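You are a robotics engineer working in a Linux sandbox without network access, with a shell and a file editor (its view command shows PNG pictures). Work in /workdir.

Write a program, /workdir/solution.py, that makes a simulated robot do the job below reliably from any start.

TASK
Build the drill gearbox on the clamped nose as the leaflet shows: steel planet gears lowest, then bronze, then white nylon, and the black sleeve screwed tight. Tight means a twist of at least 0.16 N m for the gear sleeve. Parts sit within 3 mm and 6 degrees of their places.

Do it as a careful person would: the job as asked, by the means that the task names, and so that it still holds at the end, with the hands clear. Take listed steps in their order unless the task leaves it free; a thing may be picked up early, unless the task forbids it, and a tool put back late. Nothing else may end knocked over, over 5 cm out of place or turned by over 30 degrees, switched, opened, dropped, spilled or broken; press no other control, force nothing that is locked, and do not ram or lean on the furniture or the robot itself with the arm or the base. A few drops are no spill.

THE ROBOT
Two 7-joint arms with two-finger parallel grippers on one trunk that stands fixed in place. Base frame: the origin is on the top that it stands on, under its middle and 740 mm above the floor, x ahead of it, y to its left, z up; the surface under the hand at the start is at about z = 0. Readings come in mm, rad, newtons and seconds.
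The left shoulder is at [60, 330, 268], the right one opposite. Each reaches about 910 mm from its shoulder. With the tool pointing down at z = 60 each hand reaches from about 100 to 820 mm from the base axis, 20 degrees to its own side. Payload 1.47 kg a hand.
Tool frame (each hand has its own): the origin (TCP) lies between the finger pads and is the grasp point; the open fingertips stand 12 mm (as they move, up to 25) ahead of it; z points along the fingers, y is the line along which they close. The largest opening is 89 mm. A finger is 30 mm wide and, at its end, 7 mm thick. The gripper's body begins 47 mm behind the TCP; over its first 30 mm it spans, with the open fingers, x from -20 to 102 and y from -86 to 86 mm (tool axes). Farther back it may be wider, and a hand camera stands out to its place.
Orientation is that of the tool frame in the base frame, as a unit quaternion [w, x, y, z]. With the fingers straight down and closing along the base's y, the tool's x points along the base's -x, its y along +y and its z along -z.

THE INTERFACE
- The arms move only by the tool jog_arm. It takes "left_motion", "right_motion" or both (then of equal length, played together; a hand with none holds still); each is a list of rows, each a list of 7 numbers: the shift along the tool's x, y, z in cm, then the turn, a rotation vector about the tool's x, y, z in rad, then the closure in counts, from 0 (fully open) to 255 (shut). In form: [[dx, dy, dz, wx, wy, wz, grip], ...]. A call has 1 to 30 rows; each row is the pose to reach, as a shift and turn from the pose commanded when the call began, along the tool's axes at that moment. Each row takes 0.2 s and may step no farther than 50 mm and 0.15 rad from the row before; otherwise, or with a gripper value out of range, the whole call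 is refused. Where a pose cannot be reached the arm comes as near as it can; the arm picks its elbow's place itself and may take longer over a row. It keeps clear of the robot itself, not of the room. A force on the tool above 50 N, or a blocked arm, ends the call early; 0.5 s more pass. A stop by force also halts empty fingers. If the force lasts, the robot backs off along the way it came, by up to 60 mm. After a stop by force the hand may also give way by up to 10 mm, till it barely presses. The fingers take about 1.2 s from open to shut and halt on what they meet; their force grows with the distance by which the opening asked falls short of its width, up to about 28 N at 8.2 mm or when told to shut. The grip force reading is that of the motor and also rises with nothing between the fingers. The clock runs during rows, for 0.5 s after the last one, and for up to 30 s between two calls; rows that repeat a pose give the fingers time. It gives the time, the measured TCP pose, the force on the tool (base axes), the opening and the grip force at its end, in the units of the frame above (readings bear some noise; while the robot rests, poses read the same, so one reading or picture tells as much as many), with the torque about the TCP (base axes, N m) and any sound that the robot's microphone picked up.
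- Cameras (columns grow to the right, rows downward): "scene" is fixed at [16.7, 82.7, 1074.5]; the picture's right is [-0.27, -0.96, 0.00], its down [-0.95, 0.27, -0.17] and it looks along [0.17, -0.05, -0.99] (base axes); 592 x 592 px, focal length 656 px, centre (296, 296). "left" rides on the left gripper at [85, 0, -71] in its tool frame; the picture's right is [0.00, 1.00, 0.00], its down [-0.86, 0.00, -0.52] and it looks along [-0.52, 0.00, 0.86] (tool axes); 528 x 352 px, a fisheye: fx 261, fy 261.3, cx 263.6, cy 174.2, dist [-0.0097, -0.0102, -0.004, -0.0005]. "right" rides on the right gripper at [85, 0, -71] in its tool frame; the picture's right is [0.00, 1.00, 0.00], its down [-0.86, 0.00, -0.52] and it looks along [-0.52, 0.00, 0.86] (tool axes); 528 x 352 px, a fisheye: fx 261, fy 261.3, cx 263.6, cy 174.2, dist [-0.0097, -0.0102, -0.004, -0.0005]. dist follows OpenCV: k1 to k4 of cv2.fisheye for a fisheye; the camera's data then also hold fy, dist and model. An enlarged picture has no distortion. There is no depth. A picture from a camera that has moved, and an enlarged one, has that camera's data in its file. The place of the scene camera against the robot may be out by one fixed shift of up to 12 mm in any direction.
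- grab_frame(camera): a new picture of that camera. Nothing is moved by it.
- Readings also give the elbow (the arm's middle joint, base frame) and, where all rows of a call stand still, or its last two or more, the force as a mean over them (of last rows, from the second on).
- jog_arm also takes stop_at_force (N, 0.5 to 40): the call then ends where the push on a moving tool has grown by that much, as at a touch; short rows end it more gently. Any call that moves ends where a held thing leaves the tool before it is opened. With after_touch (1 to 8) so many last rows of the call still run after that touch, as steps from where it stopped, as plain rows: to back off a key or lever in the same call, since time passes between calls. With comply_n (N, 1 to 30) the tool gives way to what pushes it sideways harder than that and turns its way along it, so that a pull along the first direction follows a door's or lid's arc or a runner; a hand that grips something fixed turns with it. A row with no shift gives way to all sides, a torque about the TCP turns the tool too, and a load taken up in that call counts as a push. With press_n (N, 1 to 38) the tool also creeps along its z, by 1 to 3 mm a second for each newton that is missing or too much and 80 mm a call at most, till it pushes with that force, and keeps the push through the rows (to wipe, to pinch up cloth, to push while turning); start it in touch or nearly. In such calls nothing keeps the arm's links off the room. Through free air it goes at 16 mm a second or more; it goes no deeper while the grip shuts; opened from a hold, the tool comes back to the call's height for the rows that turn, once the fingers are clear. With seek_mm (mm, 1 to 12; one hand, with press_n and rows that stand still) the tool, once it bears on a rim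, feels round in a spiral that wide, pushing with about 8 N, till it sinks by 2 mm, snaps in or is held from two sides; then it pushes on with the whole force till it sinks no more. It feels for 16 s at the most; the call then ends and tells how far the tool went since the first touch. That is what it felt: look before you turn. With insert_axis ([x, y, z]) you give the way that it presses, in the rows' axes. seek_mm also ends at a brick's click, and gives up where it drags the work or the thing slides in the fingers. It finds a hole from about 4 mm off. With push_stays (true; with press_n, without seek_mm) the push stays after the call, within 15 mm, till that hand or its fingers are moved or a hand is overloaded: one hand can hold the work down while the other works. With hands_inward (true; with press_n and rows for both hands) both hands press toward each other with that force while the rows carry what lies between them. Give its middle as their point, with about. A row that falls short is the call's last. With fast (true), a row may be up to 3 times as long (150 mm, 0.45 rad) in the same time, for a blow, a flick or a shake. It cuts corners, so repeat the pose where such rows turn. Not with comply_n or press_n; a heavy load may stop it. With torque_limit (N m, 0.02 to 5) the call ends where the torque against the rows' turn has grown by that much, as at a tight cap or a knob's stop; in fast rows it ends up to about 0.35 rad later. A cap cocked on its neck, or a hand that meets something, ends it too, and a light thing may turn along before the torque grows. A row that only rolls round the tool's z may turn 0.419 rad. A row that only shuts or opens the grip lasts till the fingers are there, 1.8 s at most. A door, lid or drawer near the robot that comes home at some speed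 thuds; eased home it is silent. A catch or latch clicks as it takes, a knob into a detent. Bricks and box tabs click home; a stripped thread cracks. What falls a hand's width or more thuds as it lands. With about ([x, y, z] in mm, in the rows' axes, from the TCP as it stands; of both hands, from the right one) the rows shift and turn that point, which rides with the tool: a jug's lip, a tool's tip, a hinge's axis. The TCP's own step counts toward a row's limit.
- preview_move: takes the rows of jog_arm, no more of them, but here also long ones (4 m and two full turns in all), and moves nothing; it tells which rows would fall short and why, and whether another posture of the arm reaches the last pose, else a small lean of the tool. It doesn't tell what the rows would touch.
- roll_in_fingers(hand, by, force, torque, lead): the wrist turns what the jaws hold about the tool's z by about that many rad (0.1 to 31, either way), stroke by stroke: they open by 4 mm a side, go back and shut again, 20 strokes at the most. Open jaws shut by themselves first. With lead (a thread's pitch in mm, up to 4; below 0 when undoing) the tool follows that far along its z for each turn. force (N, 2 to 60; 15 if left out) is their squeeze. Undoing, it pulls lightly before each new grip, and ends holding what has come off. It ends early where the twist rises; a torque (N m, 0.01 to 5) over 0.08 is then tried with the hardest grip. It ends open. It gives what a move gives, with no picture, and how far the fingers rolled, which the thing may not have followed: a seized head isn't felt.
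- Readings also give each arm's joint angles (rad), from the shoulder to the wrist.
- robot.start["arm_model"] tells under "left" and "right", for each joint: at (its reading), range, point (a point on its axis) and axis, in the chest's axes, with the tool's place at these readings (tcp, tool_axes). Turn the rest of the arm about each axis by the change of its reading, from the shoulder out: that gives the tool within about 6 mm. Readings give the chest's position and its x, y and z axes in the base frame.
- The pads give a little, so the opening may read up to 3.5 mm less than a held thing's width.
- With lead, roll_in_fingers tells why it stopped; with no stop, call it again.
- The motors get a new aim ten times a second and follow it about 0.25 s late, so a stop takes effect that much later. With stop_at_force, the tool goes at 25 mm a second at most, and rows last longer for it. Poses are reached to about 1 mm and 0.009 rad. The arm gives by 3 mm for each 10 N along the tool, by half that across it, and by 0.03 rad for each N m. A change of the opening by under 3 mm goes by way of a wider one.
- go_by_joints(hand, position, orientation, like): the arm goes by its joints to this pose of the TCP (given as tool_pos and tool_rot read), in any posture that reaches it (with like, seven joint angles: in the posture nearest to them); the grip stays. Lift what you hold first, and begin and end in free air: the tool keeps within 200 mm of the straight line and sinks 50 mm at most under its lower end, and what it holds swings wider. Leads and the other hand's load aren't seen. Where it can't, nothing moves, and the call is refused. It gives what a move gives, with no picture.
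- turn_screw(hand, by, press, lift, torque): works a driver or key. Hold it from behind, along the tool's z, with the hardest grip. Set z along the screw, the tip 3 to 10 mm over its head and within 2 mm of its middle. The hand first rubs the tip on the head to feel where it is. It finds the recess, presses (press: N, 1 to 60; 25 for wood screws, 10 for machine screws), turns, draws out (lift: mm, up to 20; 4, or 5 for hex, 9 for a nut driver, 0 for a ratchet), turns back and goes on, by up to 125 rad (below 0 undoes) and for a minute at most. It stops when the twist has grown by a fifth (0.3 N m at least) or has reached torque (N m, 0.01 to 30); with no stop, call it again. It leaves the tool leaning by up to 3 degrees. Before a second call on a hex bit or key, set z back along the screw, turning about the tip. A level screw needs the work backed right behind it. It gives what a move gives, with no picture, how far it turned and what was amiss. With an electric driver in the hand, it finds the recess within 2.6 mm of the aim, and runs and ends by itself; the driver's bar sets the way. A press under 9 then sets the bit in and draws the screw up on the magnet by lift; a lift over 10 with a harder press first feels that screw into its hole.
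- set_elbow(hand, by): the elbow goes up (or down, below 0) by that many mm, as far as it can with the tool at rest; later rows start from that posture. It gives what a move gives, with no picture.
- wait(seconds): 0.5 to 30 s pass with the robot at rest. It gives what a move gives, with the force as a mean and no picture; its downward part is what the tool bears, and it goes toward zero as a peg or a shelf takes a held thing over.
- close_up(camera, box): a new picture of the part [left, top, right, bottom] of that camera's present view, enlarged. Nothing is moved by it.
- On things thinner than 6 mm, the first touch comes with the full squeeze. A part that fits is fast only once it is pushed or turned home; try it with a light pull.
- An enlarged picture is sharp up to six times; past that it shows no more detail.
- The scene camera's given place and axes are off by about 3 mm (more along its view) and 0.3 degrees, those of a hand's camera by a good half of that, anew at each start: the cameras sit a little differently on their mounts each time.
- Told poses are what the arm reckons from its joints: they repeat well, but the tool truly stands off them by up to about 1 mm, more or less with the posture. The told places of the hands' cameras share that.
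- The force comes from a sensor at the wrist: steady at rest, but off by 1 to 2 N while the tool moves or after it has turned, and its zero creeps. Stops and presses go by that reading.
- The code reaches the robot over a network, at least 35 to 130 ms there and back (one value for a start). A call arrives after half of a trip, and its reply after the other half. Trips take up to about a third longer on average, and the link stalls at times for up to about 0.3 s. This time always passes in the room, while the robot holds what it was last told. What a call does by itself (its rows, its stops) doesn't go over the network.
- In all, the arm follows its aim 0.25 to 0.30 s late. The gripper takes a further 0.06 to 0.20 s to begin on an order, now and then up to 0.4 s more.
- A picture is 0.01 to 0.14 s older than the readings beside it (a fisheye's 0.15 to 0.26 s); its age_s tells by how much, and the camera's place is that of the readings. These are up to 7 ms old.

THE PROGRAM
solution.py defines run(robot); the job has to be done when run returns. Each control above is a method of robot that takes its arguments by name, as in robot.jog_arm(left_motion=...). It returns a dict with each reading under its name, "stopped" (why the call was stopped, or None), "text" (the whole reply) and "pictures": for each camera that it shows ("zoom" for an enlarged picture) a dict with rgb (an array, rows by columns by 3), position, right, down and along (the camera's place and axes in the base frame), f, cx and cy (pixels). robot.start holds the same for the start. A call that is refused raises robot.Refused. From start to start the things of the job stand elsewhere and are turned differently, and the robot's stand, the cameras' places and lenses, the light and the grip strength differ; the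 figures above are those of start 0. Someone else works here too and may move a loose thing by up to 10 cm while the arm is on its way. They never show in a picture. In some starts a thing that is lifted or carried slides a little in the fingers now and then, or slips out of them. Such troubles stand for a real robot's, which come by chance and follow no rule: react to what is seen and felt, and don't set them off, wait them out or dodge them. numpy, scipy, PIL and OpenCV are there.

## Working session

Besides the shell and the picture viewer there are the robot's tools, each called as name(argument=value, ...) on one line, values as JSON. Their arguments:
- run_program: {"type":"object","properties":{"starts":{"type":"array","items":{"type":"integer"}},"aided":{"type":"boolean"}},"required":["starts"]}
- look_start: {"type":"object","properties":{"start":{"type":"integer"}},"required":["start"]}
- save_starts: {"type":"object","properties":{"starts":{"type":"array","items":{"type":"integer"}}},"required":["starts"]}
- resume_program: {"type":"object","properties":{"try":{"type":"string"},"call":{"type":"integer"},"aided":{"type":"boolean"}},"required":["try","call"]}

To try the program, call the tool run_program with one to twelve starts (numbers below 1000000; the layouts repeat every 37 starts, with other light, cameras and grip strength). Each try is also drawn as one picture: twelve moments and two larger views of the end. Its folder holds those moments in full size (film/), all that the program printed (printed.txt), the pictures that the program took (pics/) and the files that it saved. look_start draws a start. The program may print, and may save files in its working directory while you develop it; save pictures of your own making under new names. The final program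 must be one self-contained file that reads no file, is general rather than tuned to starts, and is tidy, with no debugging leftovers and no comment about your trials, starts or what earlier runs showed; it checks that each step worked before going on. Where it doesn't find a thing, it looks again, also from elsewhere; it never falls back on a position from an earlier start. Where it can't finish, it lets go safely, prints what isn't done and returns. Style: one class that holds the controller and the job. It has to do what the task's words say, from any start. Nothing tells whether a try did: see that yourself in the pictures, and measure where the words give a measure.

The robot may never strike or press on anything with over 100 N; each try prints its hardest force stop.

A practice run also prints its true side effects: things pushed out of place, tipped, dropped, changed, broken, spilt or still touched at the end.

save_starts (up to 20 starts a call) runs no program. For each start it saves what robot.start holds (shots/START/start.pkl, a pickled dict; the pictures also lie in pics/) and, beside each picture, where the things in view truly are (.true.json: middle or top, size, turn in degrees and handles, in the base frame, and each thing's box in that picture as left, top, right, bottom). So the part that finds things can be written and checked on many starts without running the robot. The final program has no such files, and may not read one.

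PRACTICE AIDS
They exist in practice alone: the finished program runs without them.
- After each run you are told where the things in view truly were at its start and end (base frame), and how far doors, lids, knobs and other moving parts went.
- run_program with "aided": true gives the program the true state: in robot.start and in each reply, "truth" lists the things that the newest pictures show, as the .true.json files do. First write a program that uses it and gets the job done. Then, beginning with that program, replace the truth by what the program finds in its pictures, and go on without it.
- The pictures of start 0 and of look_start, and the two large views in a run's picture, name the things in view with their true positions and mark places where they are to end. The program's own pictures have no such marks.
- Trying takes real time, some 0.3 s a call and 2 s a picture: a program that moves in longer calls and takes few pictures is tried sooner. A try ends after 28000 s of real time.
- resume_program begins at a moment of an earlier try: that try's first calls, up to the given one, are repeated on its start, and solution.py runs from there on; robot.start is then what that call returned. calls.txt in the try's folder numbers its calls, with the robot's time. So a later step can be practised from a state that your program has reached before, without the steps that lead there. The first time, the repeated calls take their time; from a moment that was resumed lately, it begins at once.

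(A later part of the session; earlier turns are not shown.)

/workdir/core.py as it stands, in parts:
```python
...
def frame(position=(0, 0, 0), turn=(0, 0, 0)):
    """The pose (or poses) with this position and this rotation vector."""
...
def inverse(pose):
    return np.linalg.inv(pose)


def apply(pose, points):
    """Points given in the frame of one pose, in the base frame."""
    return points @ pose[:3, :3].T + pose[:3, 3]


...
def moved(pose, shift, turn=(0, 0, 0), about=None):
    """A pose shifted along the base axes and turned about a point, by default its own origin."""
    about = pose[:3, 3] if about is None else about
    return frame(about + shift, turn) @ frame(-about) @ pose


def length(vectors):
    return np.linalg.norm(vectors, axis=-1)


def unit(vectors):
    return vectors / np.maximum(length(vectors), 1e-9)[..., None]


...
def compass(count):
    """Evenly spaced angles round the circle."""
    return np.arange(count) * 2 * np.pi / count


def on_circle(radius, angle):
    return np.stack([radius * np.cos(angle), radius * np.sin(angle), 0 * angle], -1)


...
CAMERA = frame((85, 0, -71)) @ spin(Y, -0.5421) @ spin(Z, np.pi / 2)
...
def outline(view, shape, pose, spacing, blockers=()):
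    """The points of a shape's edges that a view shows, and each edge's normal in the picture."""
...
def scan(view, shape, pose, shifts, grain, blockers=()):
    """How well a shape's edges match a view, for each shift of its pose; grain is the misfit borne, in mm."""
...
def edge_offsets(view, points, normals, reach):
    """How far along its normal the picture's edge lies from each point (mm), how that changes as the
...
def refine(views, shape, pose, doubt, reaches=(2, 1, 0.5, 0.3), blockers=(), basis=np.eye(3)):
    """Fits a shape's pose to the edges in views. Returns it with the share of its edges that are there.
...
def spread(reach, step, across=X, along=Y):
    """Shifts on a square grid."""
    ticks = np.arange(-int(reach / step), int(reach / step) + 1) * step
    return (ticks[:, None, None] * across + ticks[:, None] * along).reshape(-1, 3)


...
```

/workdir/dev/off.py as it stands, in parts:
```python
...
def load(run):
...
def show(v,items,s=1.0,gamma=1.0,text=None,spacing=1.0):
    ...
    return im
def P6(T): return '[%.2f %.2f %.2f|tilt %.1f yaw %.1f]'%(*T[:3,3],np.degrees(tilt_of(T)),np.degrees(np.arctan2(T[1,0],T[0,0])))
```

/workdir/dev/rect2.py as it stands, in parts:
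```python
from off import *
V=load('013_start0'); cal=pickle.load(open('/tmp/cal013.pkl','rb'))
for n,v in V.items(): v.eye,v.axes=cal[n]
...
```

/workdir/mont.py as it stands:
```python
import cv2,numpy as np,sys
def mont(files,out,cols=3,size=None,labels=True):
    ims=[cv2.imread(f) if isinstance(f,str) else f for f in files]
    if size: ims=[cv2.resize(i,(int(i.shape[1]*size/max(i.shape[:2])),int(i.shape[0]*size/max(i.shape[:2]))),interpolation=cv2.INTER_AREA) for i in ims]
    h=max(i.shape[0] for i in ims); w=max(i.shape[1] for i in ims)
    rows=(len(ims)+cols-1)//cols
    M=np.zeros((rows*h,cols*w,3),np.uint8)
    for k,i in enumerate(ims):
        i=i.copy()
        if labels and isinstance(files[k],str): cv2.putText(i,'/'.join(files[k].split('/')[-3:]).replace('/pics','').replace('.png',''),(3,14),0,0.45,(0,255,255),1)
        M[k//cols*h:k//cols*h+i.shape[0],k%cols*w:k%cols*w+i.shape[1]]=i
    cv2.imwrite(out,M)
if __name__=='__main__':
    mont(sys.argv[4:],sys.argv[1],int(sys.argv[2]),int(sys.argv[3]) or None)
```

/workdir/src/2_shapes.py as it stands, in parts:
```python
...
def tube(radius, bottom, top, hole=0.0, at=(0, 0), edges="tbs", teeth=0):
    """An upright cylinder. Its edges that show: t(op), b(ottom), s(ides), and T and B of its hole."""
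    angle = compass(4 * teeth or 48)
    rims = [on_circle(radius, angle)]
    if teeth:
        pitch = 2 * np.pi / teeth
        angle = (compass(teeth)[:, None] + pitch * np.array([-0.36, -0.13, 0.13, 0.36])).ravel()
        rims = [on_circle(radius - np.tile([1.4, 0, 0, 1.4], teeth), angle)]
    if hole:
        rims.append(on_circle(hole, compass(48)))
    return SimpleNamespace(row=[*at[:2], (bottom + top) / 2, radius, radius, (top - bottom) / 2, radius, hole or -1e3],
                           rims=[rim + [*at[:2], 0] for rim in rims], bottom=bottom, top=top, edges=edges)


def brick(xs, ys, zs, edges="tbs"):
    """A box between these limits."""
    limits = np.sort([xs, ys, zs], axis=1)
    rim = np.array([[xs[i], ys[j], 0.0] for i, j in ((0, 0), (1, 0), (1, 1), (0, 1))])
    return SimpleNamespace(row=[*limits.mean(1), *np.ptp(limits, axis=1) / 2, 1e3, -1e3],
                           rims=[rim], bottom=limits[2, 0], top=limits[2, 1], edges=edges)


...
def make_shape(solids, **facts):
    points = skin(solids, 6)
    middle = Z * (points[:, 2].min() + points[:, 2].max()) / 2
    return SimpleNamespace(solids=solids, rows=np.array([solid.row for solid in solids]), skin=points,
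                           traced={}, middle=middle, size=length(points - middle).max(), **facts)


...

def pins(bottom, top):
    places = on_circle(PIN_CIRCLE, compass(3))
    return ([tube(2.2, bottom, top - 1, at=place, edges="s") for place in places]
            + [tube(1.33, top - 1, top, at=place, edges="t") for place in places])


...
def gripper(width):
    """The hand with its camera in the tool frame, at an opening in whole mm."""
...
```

View /tmp/m.png

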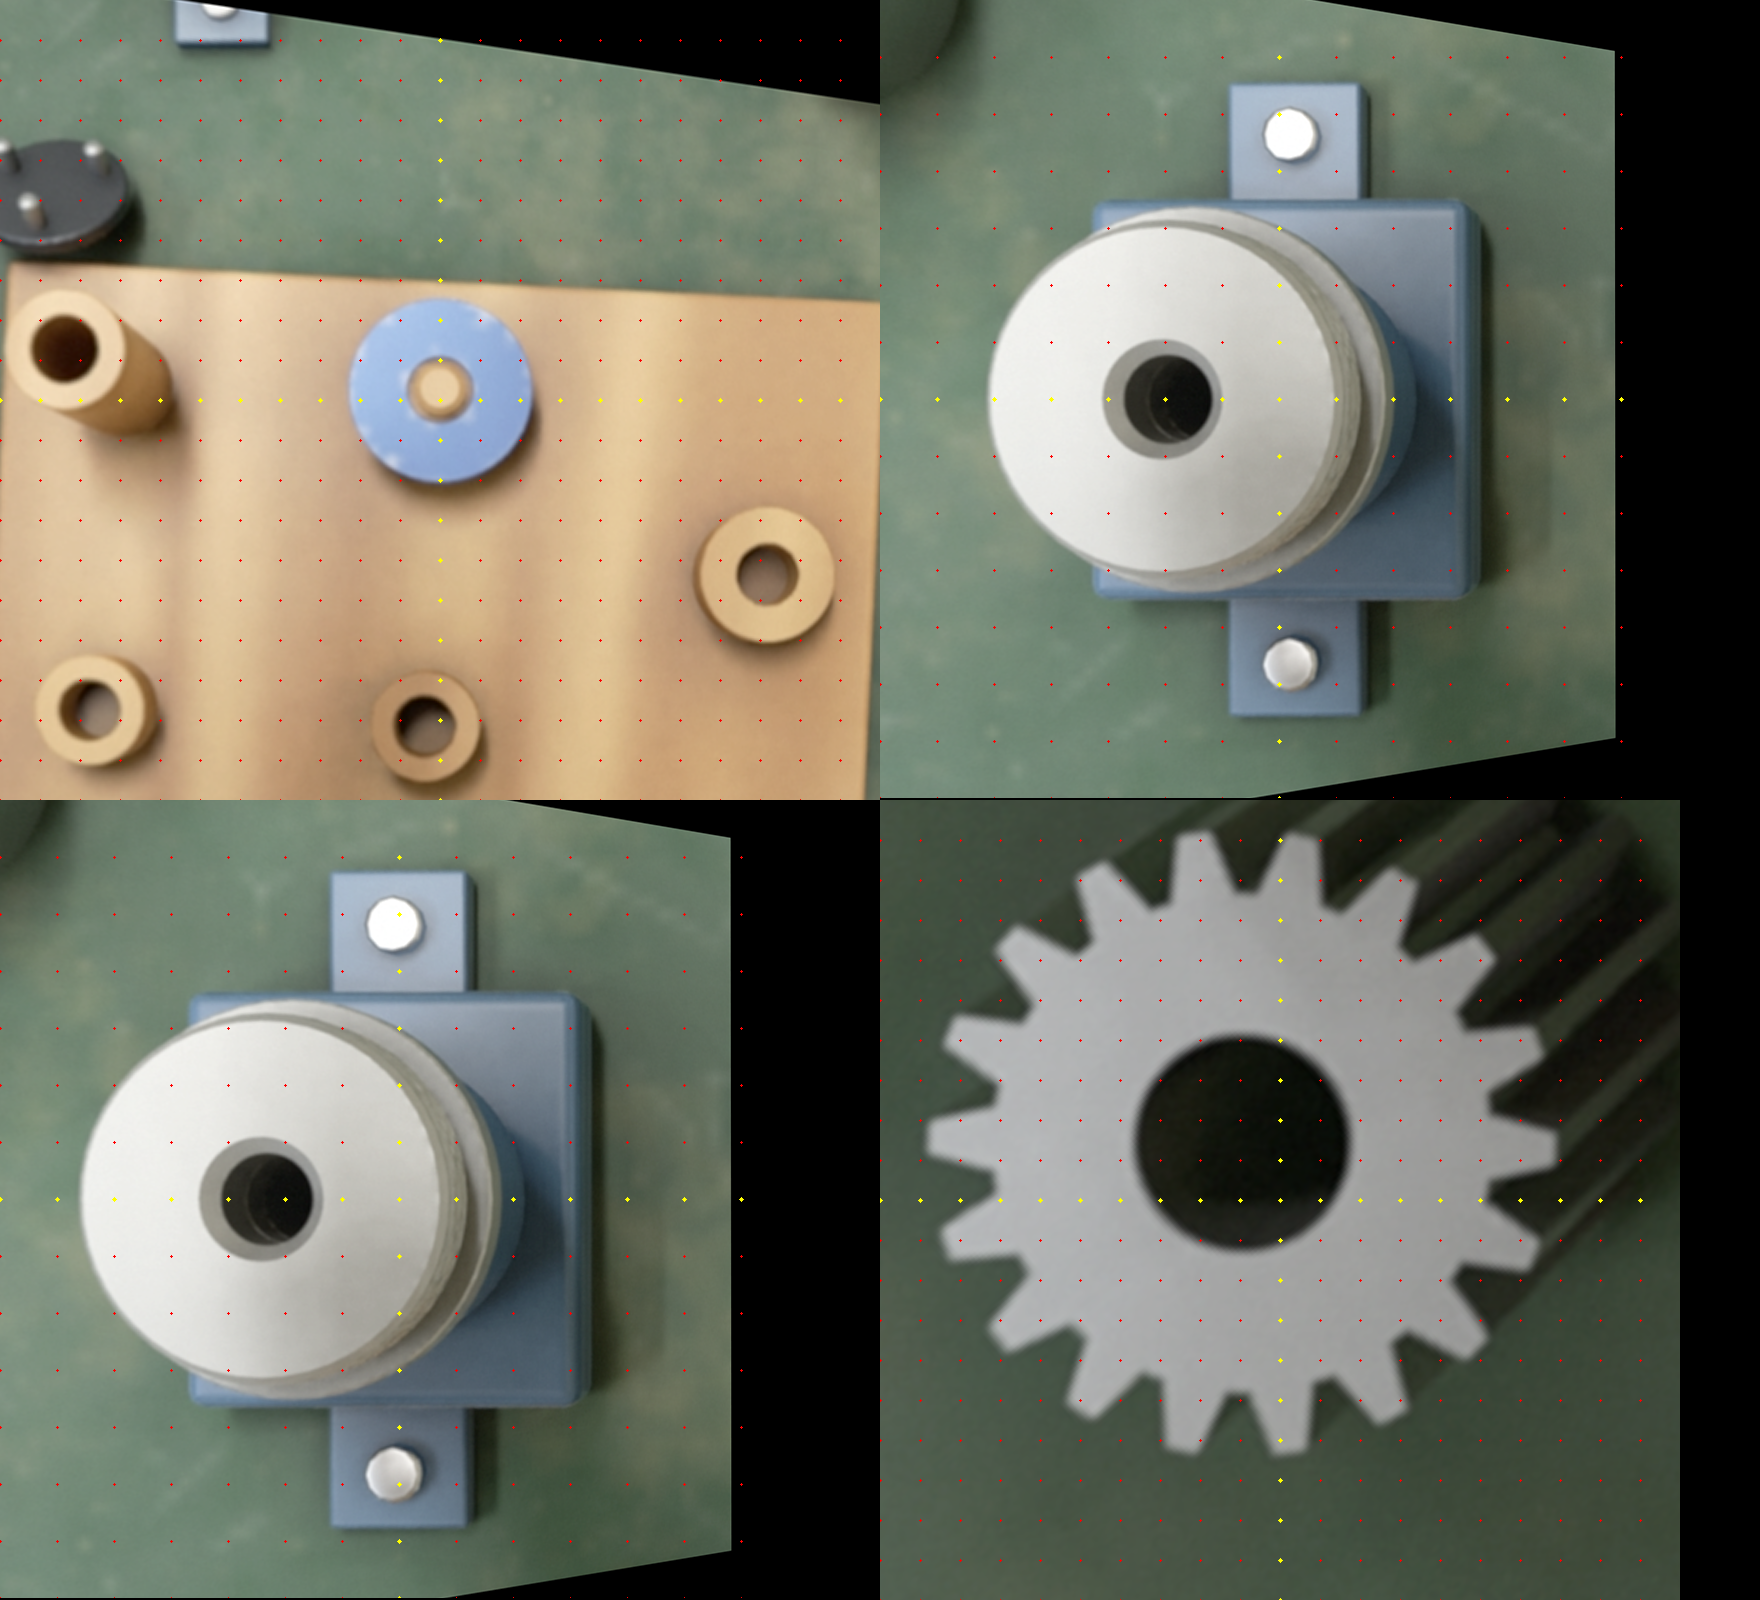

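```bash
cd /workdir; python3 - <<'E'
p='/workdir/src/2_shapes.py'; s=open(p).read()
a=s.index('def pins('); b=s.index('TRUNK =')
s=s[:a]+'''def plate(level):
    """A planet carrier's plate with its three pins, the plate's underside at a level."""
    solids = [tube(19, level, level + 4, edges="bs"), tube(18.6, level + 4, level + 4.4, edges="t")]
    for place in PINS:
        solids += [tube(2.5, level + 4.4, level + 11.6, at=place, edges="s"),
                   tube(1.6, level + 11.6, level + 13, at=place, edges="t")]
    return solids


PINS = on_circle(13.125, compass(3))
SHAPES = {
    "gear": make_shape([tube(7.9, 0, 9, hole=2.7, teeth=18, edges="tT")]),
    "carrier": make_shape([tube(6, 0, 8.5, edges="b"), *plate(8.5)]),
    "spindle": make_shape([tube(6, 0, 40, edges="bs"), *plate(40)]),
    "ring": make_shape([tube(24.5, 0, 41.2, hole=20.5, edges="bs"), tube(24.45, 41.2, 43, hole=22.8, edges="tT")]),
    "washer": make_shape([tube(22, 0, 1.2, hole=8, edges="tT")]),
    "motor": make_shape([tube(6, 0, 10, edges=""), tube(24.6, 10, 13, edges="bs"), tube(23.5, 13, 14, edges="t"),
                         tube(18.75, 14, 28, edges="bs"), tube(19, 28, 56.2), tube(18.75, 56.2, 69.8, edges="ts"),
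                         tube(16.65, 69.8, 71.6, edges="t"), tube(6.6, 71.6, 74.3, edges="t"),
                         tube(14, 71.6, 76, hole=12, edges="")]),
    "sleeve": make_shape([tube(28.8, 0, 55, hole=25, edges="bs"), tube(28.5, 55, 57.8, hole=19.4, edges="tT")]),
    "nose": make_shape([tube(23.9, 59.8, 62, hole=8.28, edges="tT"), tube(24.9, 51.4, 59.8, hole=6.17, edges="T"),
                        tube(28.35, 46, 51.4), tube(24.2, 13, 36, edges="s"), tube(17, 36, 46, edges="")]),
    "clamp": make_shape([brick((-34.5, 34.5), (-34.5, 34.5), (0, 12.5)), brick((-12, 12), (-58, 58), (0, 3.5), edges="t"),
                         *(tube(4.8, 3.5, 8, at=(0, y), edges="t") for y in (-46, 46)),
                         brick((-30, -24), (-6, 6), (20, 33), edges="")]),
    "block": make_shape([brick((-109, 109), (-109, 29), (0, 12)), tube(13, 12, 25.5, edges="bs"),
                         tube(6, 25.5, 29.5, edges=""), tube(13, 12, 48, hole=7, at=(-80, 0), edges="tsT"),
                         tube(13, 12, 22, hole=7, at=(-80, -80), edges="tsT"), tube(13, 12, 22, hole=7, at=(0, -80), edges="tsT"),
                         tube(16, 12, 22, hole=7.3, at=(80, -40), edges="tsT")]),
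}
'''+s[b:]
s=s.replace("[-0.36, -0.13, 0.13, 0.36]","[-0.36, -0.145, 0.145, 0.36]").replace("[1.4, 0, 0, 1.4]","[1.65, 0, 0, 1.65]")
open(p,'w').write(s)
E
cat src/[0-9]*.py > core.py; cd dev; cat > fit1.py <<'E'
from off import *
from meas import V as VV
V=load('013_start0'); cal=pickle.load(open('/tmp/cal013.pkl','rb'))
for n,v in V.items(): v.eye,v.axes=cal[n]
ims=[]
UP=[3,3,3,.02,.02,.3]
def go(k,pose,ns,doubt=UP,reaches=(3,2,1,.5,.3),showv=(0,)):
    t=time.time(); p,s=refine([V[n] for n in ns],SHAPES[k],pose,doubt,reaches); print(k,P6(p),'%.2f'%s,'%.2fs'%(time.time()-t))
    for n in ns:
        q,s=refine([V[n]],SHAPES[k],moved(p,[1,-1,.5]),[3,3,3,.2,.2,.3],reaches); print('    ',n,(apply(q,SHAPES[k].middle)-apply(p,SHAPES[k].middle)),'tilt %.1f'%np.degrees(np.arccos(min(1,q[:3,2]@p[:3,2]))),'%.2f'%s,'scan %.2f'%scan(V[n],SHAPES[k],q,np.zeros((1,3)),.7)[0])
    for i in showv: ims.append(show(V[ns[i]],[(SHAPES[k],p)],1.2,.7,k,1.5))
    return p
go('nose',frame([219.3,-18.5,0]),[5,7,9],showv=())
go('clamp',frame([219.3,-18.5,0]),[5,7,9],showv=(2,))
go('motor',frame([386,-66,0]),[12,15,18],showv=(1,))
go('washer',frame([275.8,-167.7,25.5]),[20,22,24],showv=())
go('block',frame([275.8,-167.7,0],Z*-.045),[26,28,30],showv=(1,2))
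go('sleeve',frame([43.3,200,0]),[39,41,43],showv=())
go('ring',frame([133,56.4,0]),[45,47],showv=())
go('spindle',frame([168.8,142.3,0],Z*np.radians(-38)),[49,51,53],showv=(1,))
best=max(((scan(V[36],SHAPES['carrier'],frame([111,-199,0],Z*a),spread(4,.5),.5).max(),a) for a in compass(36)[:12])); print(best)
go('carrier',frame([110.5,-198.7,0],Z*best[1]),[36],[3,3,.01,.01,.01,.3])
mont(ims,'/tmp/m.png',3)
# gear
def gv(n):
    w=VV(f'/workdir/runs/010_start0/pics/{n:03d}_zoom.png'); R=w.R.T@CAMERA[:3,:3].T
    return SimpleNamespace(rgb=np.float32(w.bgr[...,::-1]),eye=w.C+R@[.61,.69,-2.06],axes=w.R,f=w.f,centre=w.c,fields={},hand=gripper(22),tool=frame([0,0,900]))
for n,c in ((81,[284,112]),(105,[290,187]),(138,[323,167]),(85,[284,112]),(110,[290,187]),(142,[323,167])):
    v=gv(n); g=SHAPES['gear']; sp=spread(3,.25); t=time.time()
    sc=np.array([scan(v,g,frame([*c,0],Z*a),sp,.25) for a in compass(18*6)[:6]]); i,j=np.unravel_index(sc.argmax(),sc.shape)
    p=frame([*c,0]+sp[j],Z*compass(108)[i]); q,s=refine([v],g,p,[3,3,3,.01,.01,.2],(.5,.3,.2,.2)); print(n,'%.2f'%sc.max(),P6(p),P6(q),'%.2f'%s,time.time()-t)
    q,s=refine([v],g,p,[3,3,.001,.01,.01,.2],(.5,.3,.2,.2)); pts,nr=outline(v,g,q,.1); o,gr,d=edge_offsets(v,pts,nr,.3); loc=apply(inverse(q),pts); r=length(loc[:,:2]); rad=unit((pts-q[:3,3])*[1,1,0]); gg=(gr*rad).sum(1)
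    print('     hole %.3f root %.3f flank %.3f tip %.3f'%tuple(np.median((o*np.sign(gg))[m&(d>.5)]) for m in (r<3,(r>6)&(r<6.25),(r>6.6)&(r<7.6),r>7.88)))
E
python3 fit1.py
```

```text
nose [219.25 -18.44 0.01|tilt 0.1 yaw 0.2] 0.89 0.36s
     5 [-0.   -0.03  0.03] tilt 0.1 0.95 scan 0.88
     7 [0.01 0.25 0.14] tilt 0.2 0.86 scan 0.74
     9 [-0.03  0.1  -0.03] tilt 0.0 0.89 scan 0.77
clamp [219.92 -18.98 -0.17|tilt 0.7 yaw 0.5] 0.35 0.05s
     5 [ 0.09 -0.63 -0.89] tilt 2.9 0.49 scan 0.68
     7 [-0.09 -4.61 -6.94] tilt 3.0 0.44 scan 0.49
     9 [-0.68  2.54 -1.13] tilt 1.9 0.42 scan 0.59
motor [385.99 -65.79 -0.26|tilt 0.1 yaw -1.8] 0.72 0.46s
     12 [ 0.02  0.01 -0.19] tilt 0.1 0.80 scan 0.74
     15 [-0.02 -0.11  0.14] tilt 0.1 0.73 scan 0.68
     18 [ 0.26 -0.34 -0.13] tilt 0.1 0.66 scan 0.62
washer [275.85 -167.76 25.20|tilt 0.1 yaw -2.3] 0.89 0.40s
     20 [0.13 0.01 0.35] tilt 0.5 0.88 scan 0.93
     22 [-0.03 -0.57  0.48] tilt 0.4 0.94 scan 0.90
     24 [-0.39  0.6  -0.24] tilt 0.2 0.80 scan 0.73
block [275.66 -168.32 -0.35|tilt 0.3 yaw -2.8] 0.36 0.23s
     26 [0.72 0.21 4.21] tilt 0.5 0.88 scan 0.80
     28 [ 2.33 -3.17  2.28] tilt 0.1 0.59 scan 0.44
     30 [2.16 3.25 3.5 ] tilt 0.6 0.46 scan 0.38
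sleeve [43.44 199.95 -0.19|tilt 0.0 yaw -2.4] 0.77 0.41s
     39 [ 0.15  0.03 -0.07] tilt 0.4 0.76 scan 0.89
     41 [ 0.02 -0.04 -0.01] tilt 0.1 0.92 scan 0.92
     43 [ 0.15 -0.    0.16] tilt 0.2 0.72 scan 0.95
ring [133.07 56.44 -0.25|tilt 0.0 yaw 3.4] 0.69 0.29s
     45 [ 0.18 -0.1   0.2 ] tilt 0.2 0.74 scan 0.75
     47 [0.22 0.14 0.02] tilt 0.6 0.65 scan 0.75
spindle [168.95 142.33 0.16|tilt 0.2 yaw -37.8] 0.69 0.42s
     49 [-2.49 -0.31 -2.77] tilt 7.0 0.75 scan 0.73
     51 [-0.54  0.3  -0.65] tilt 0.1 0.75 scan 0.66
     53 [-0.8  -0.46 -0.2 ] tilt 0.4 0.69 scan 0.63
(np.float32(0.53443295), np.float64(0.17453292519943295))
carrier [111.56 -196.71 0.00|tilt 0.2 yaw 16.4] 0.50 0.12s
     36 [0.04 0.07 0.06] tilt 0.0 0.51 scan 0.49
81 0.80 [283.25 112.00 0.00|tilt 0.0 yaw 3.3] [283.96 113.10 1.98|tilt 0.0 yaw 2.5] 0.96 0.19862651824951172
     hole -0.002 root 0.088 flank 0.053 tip 0.040
105 0.79 [289.50 186.75 0.00|tilt 0.0 yaw 6.7] [289.21 188.28 2.00|tilt 0.1 yaw 6.9] 0.94 0.13618969917297363
     hole 0.002 root 0.081 flank 0.047 tip 0.032
138 0.79 [322.75 167.75 0.00|tilt 0.0 yaw 0.0] [323.75 168.67 2.25|tilt 0.0 yaw -1.1] 0.95 0.1029367446899414
     hole -0.015 root 0.097 flank 0.064 tip 0.046
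85 0.65 [282.25 112.00 0.00|tilt 0.0 yaw 3.3] [283.15 113.95 2.50|tilt 0.6 yaw 2.4] 0.79 0.10785579681396484
     hole 0.025 root 0.117 flank 0.038 tip 0.026
110 0.60 [289.00 186.25 0.00|tilt 0.0 yaw 6.7] [288.63 188.20 1.88|tilt 0.1 yaw 6.8] 0.78 0.13316679000854492
     hole -0.016 root 0.084 flank 0.036 tip 0.030
142 0.61 [321.75 168.00 0.00|tilt 0.0 yaw 0.0] [323.02 169.23 2.19|tilt 0.4 yaw -1.1] 0.77 0.17092251777648926
     hole -0.008 root 0.094 flank 0.048 tip 0.017
```

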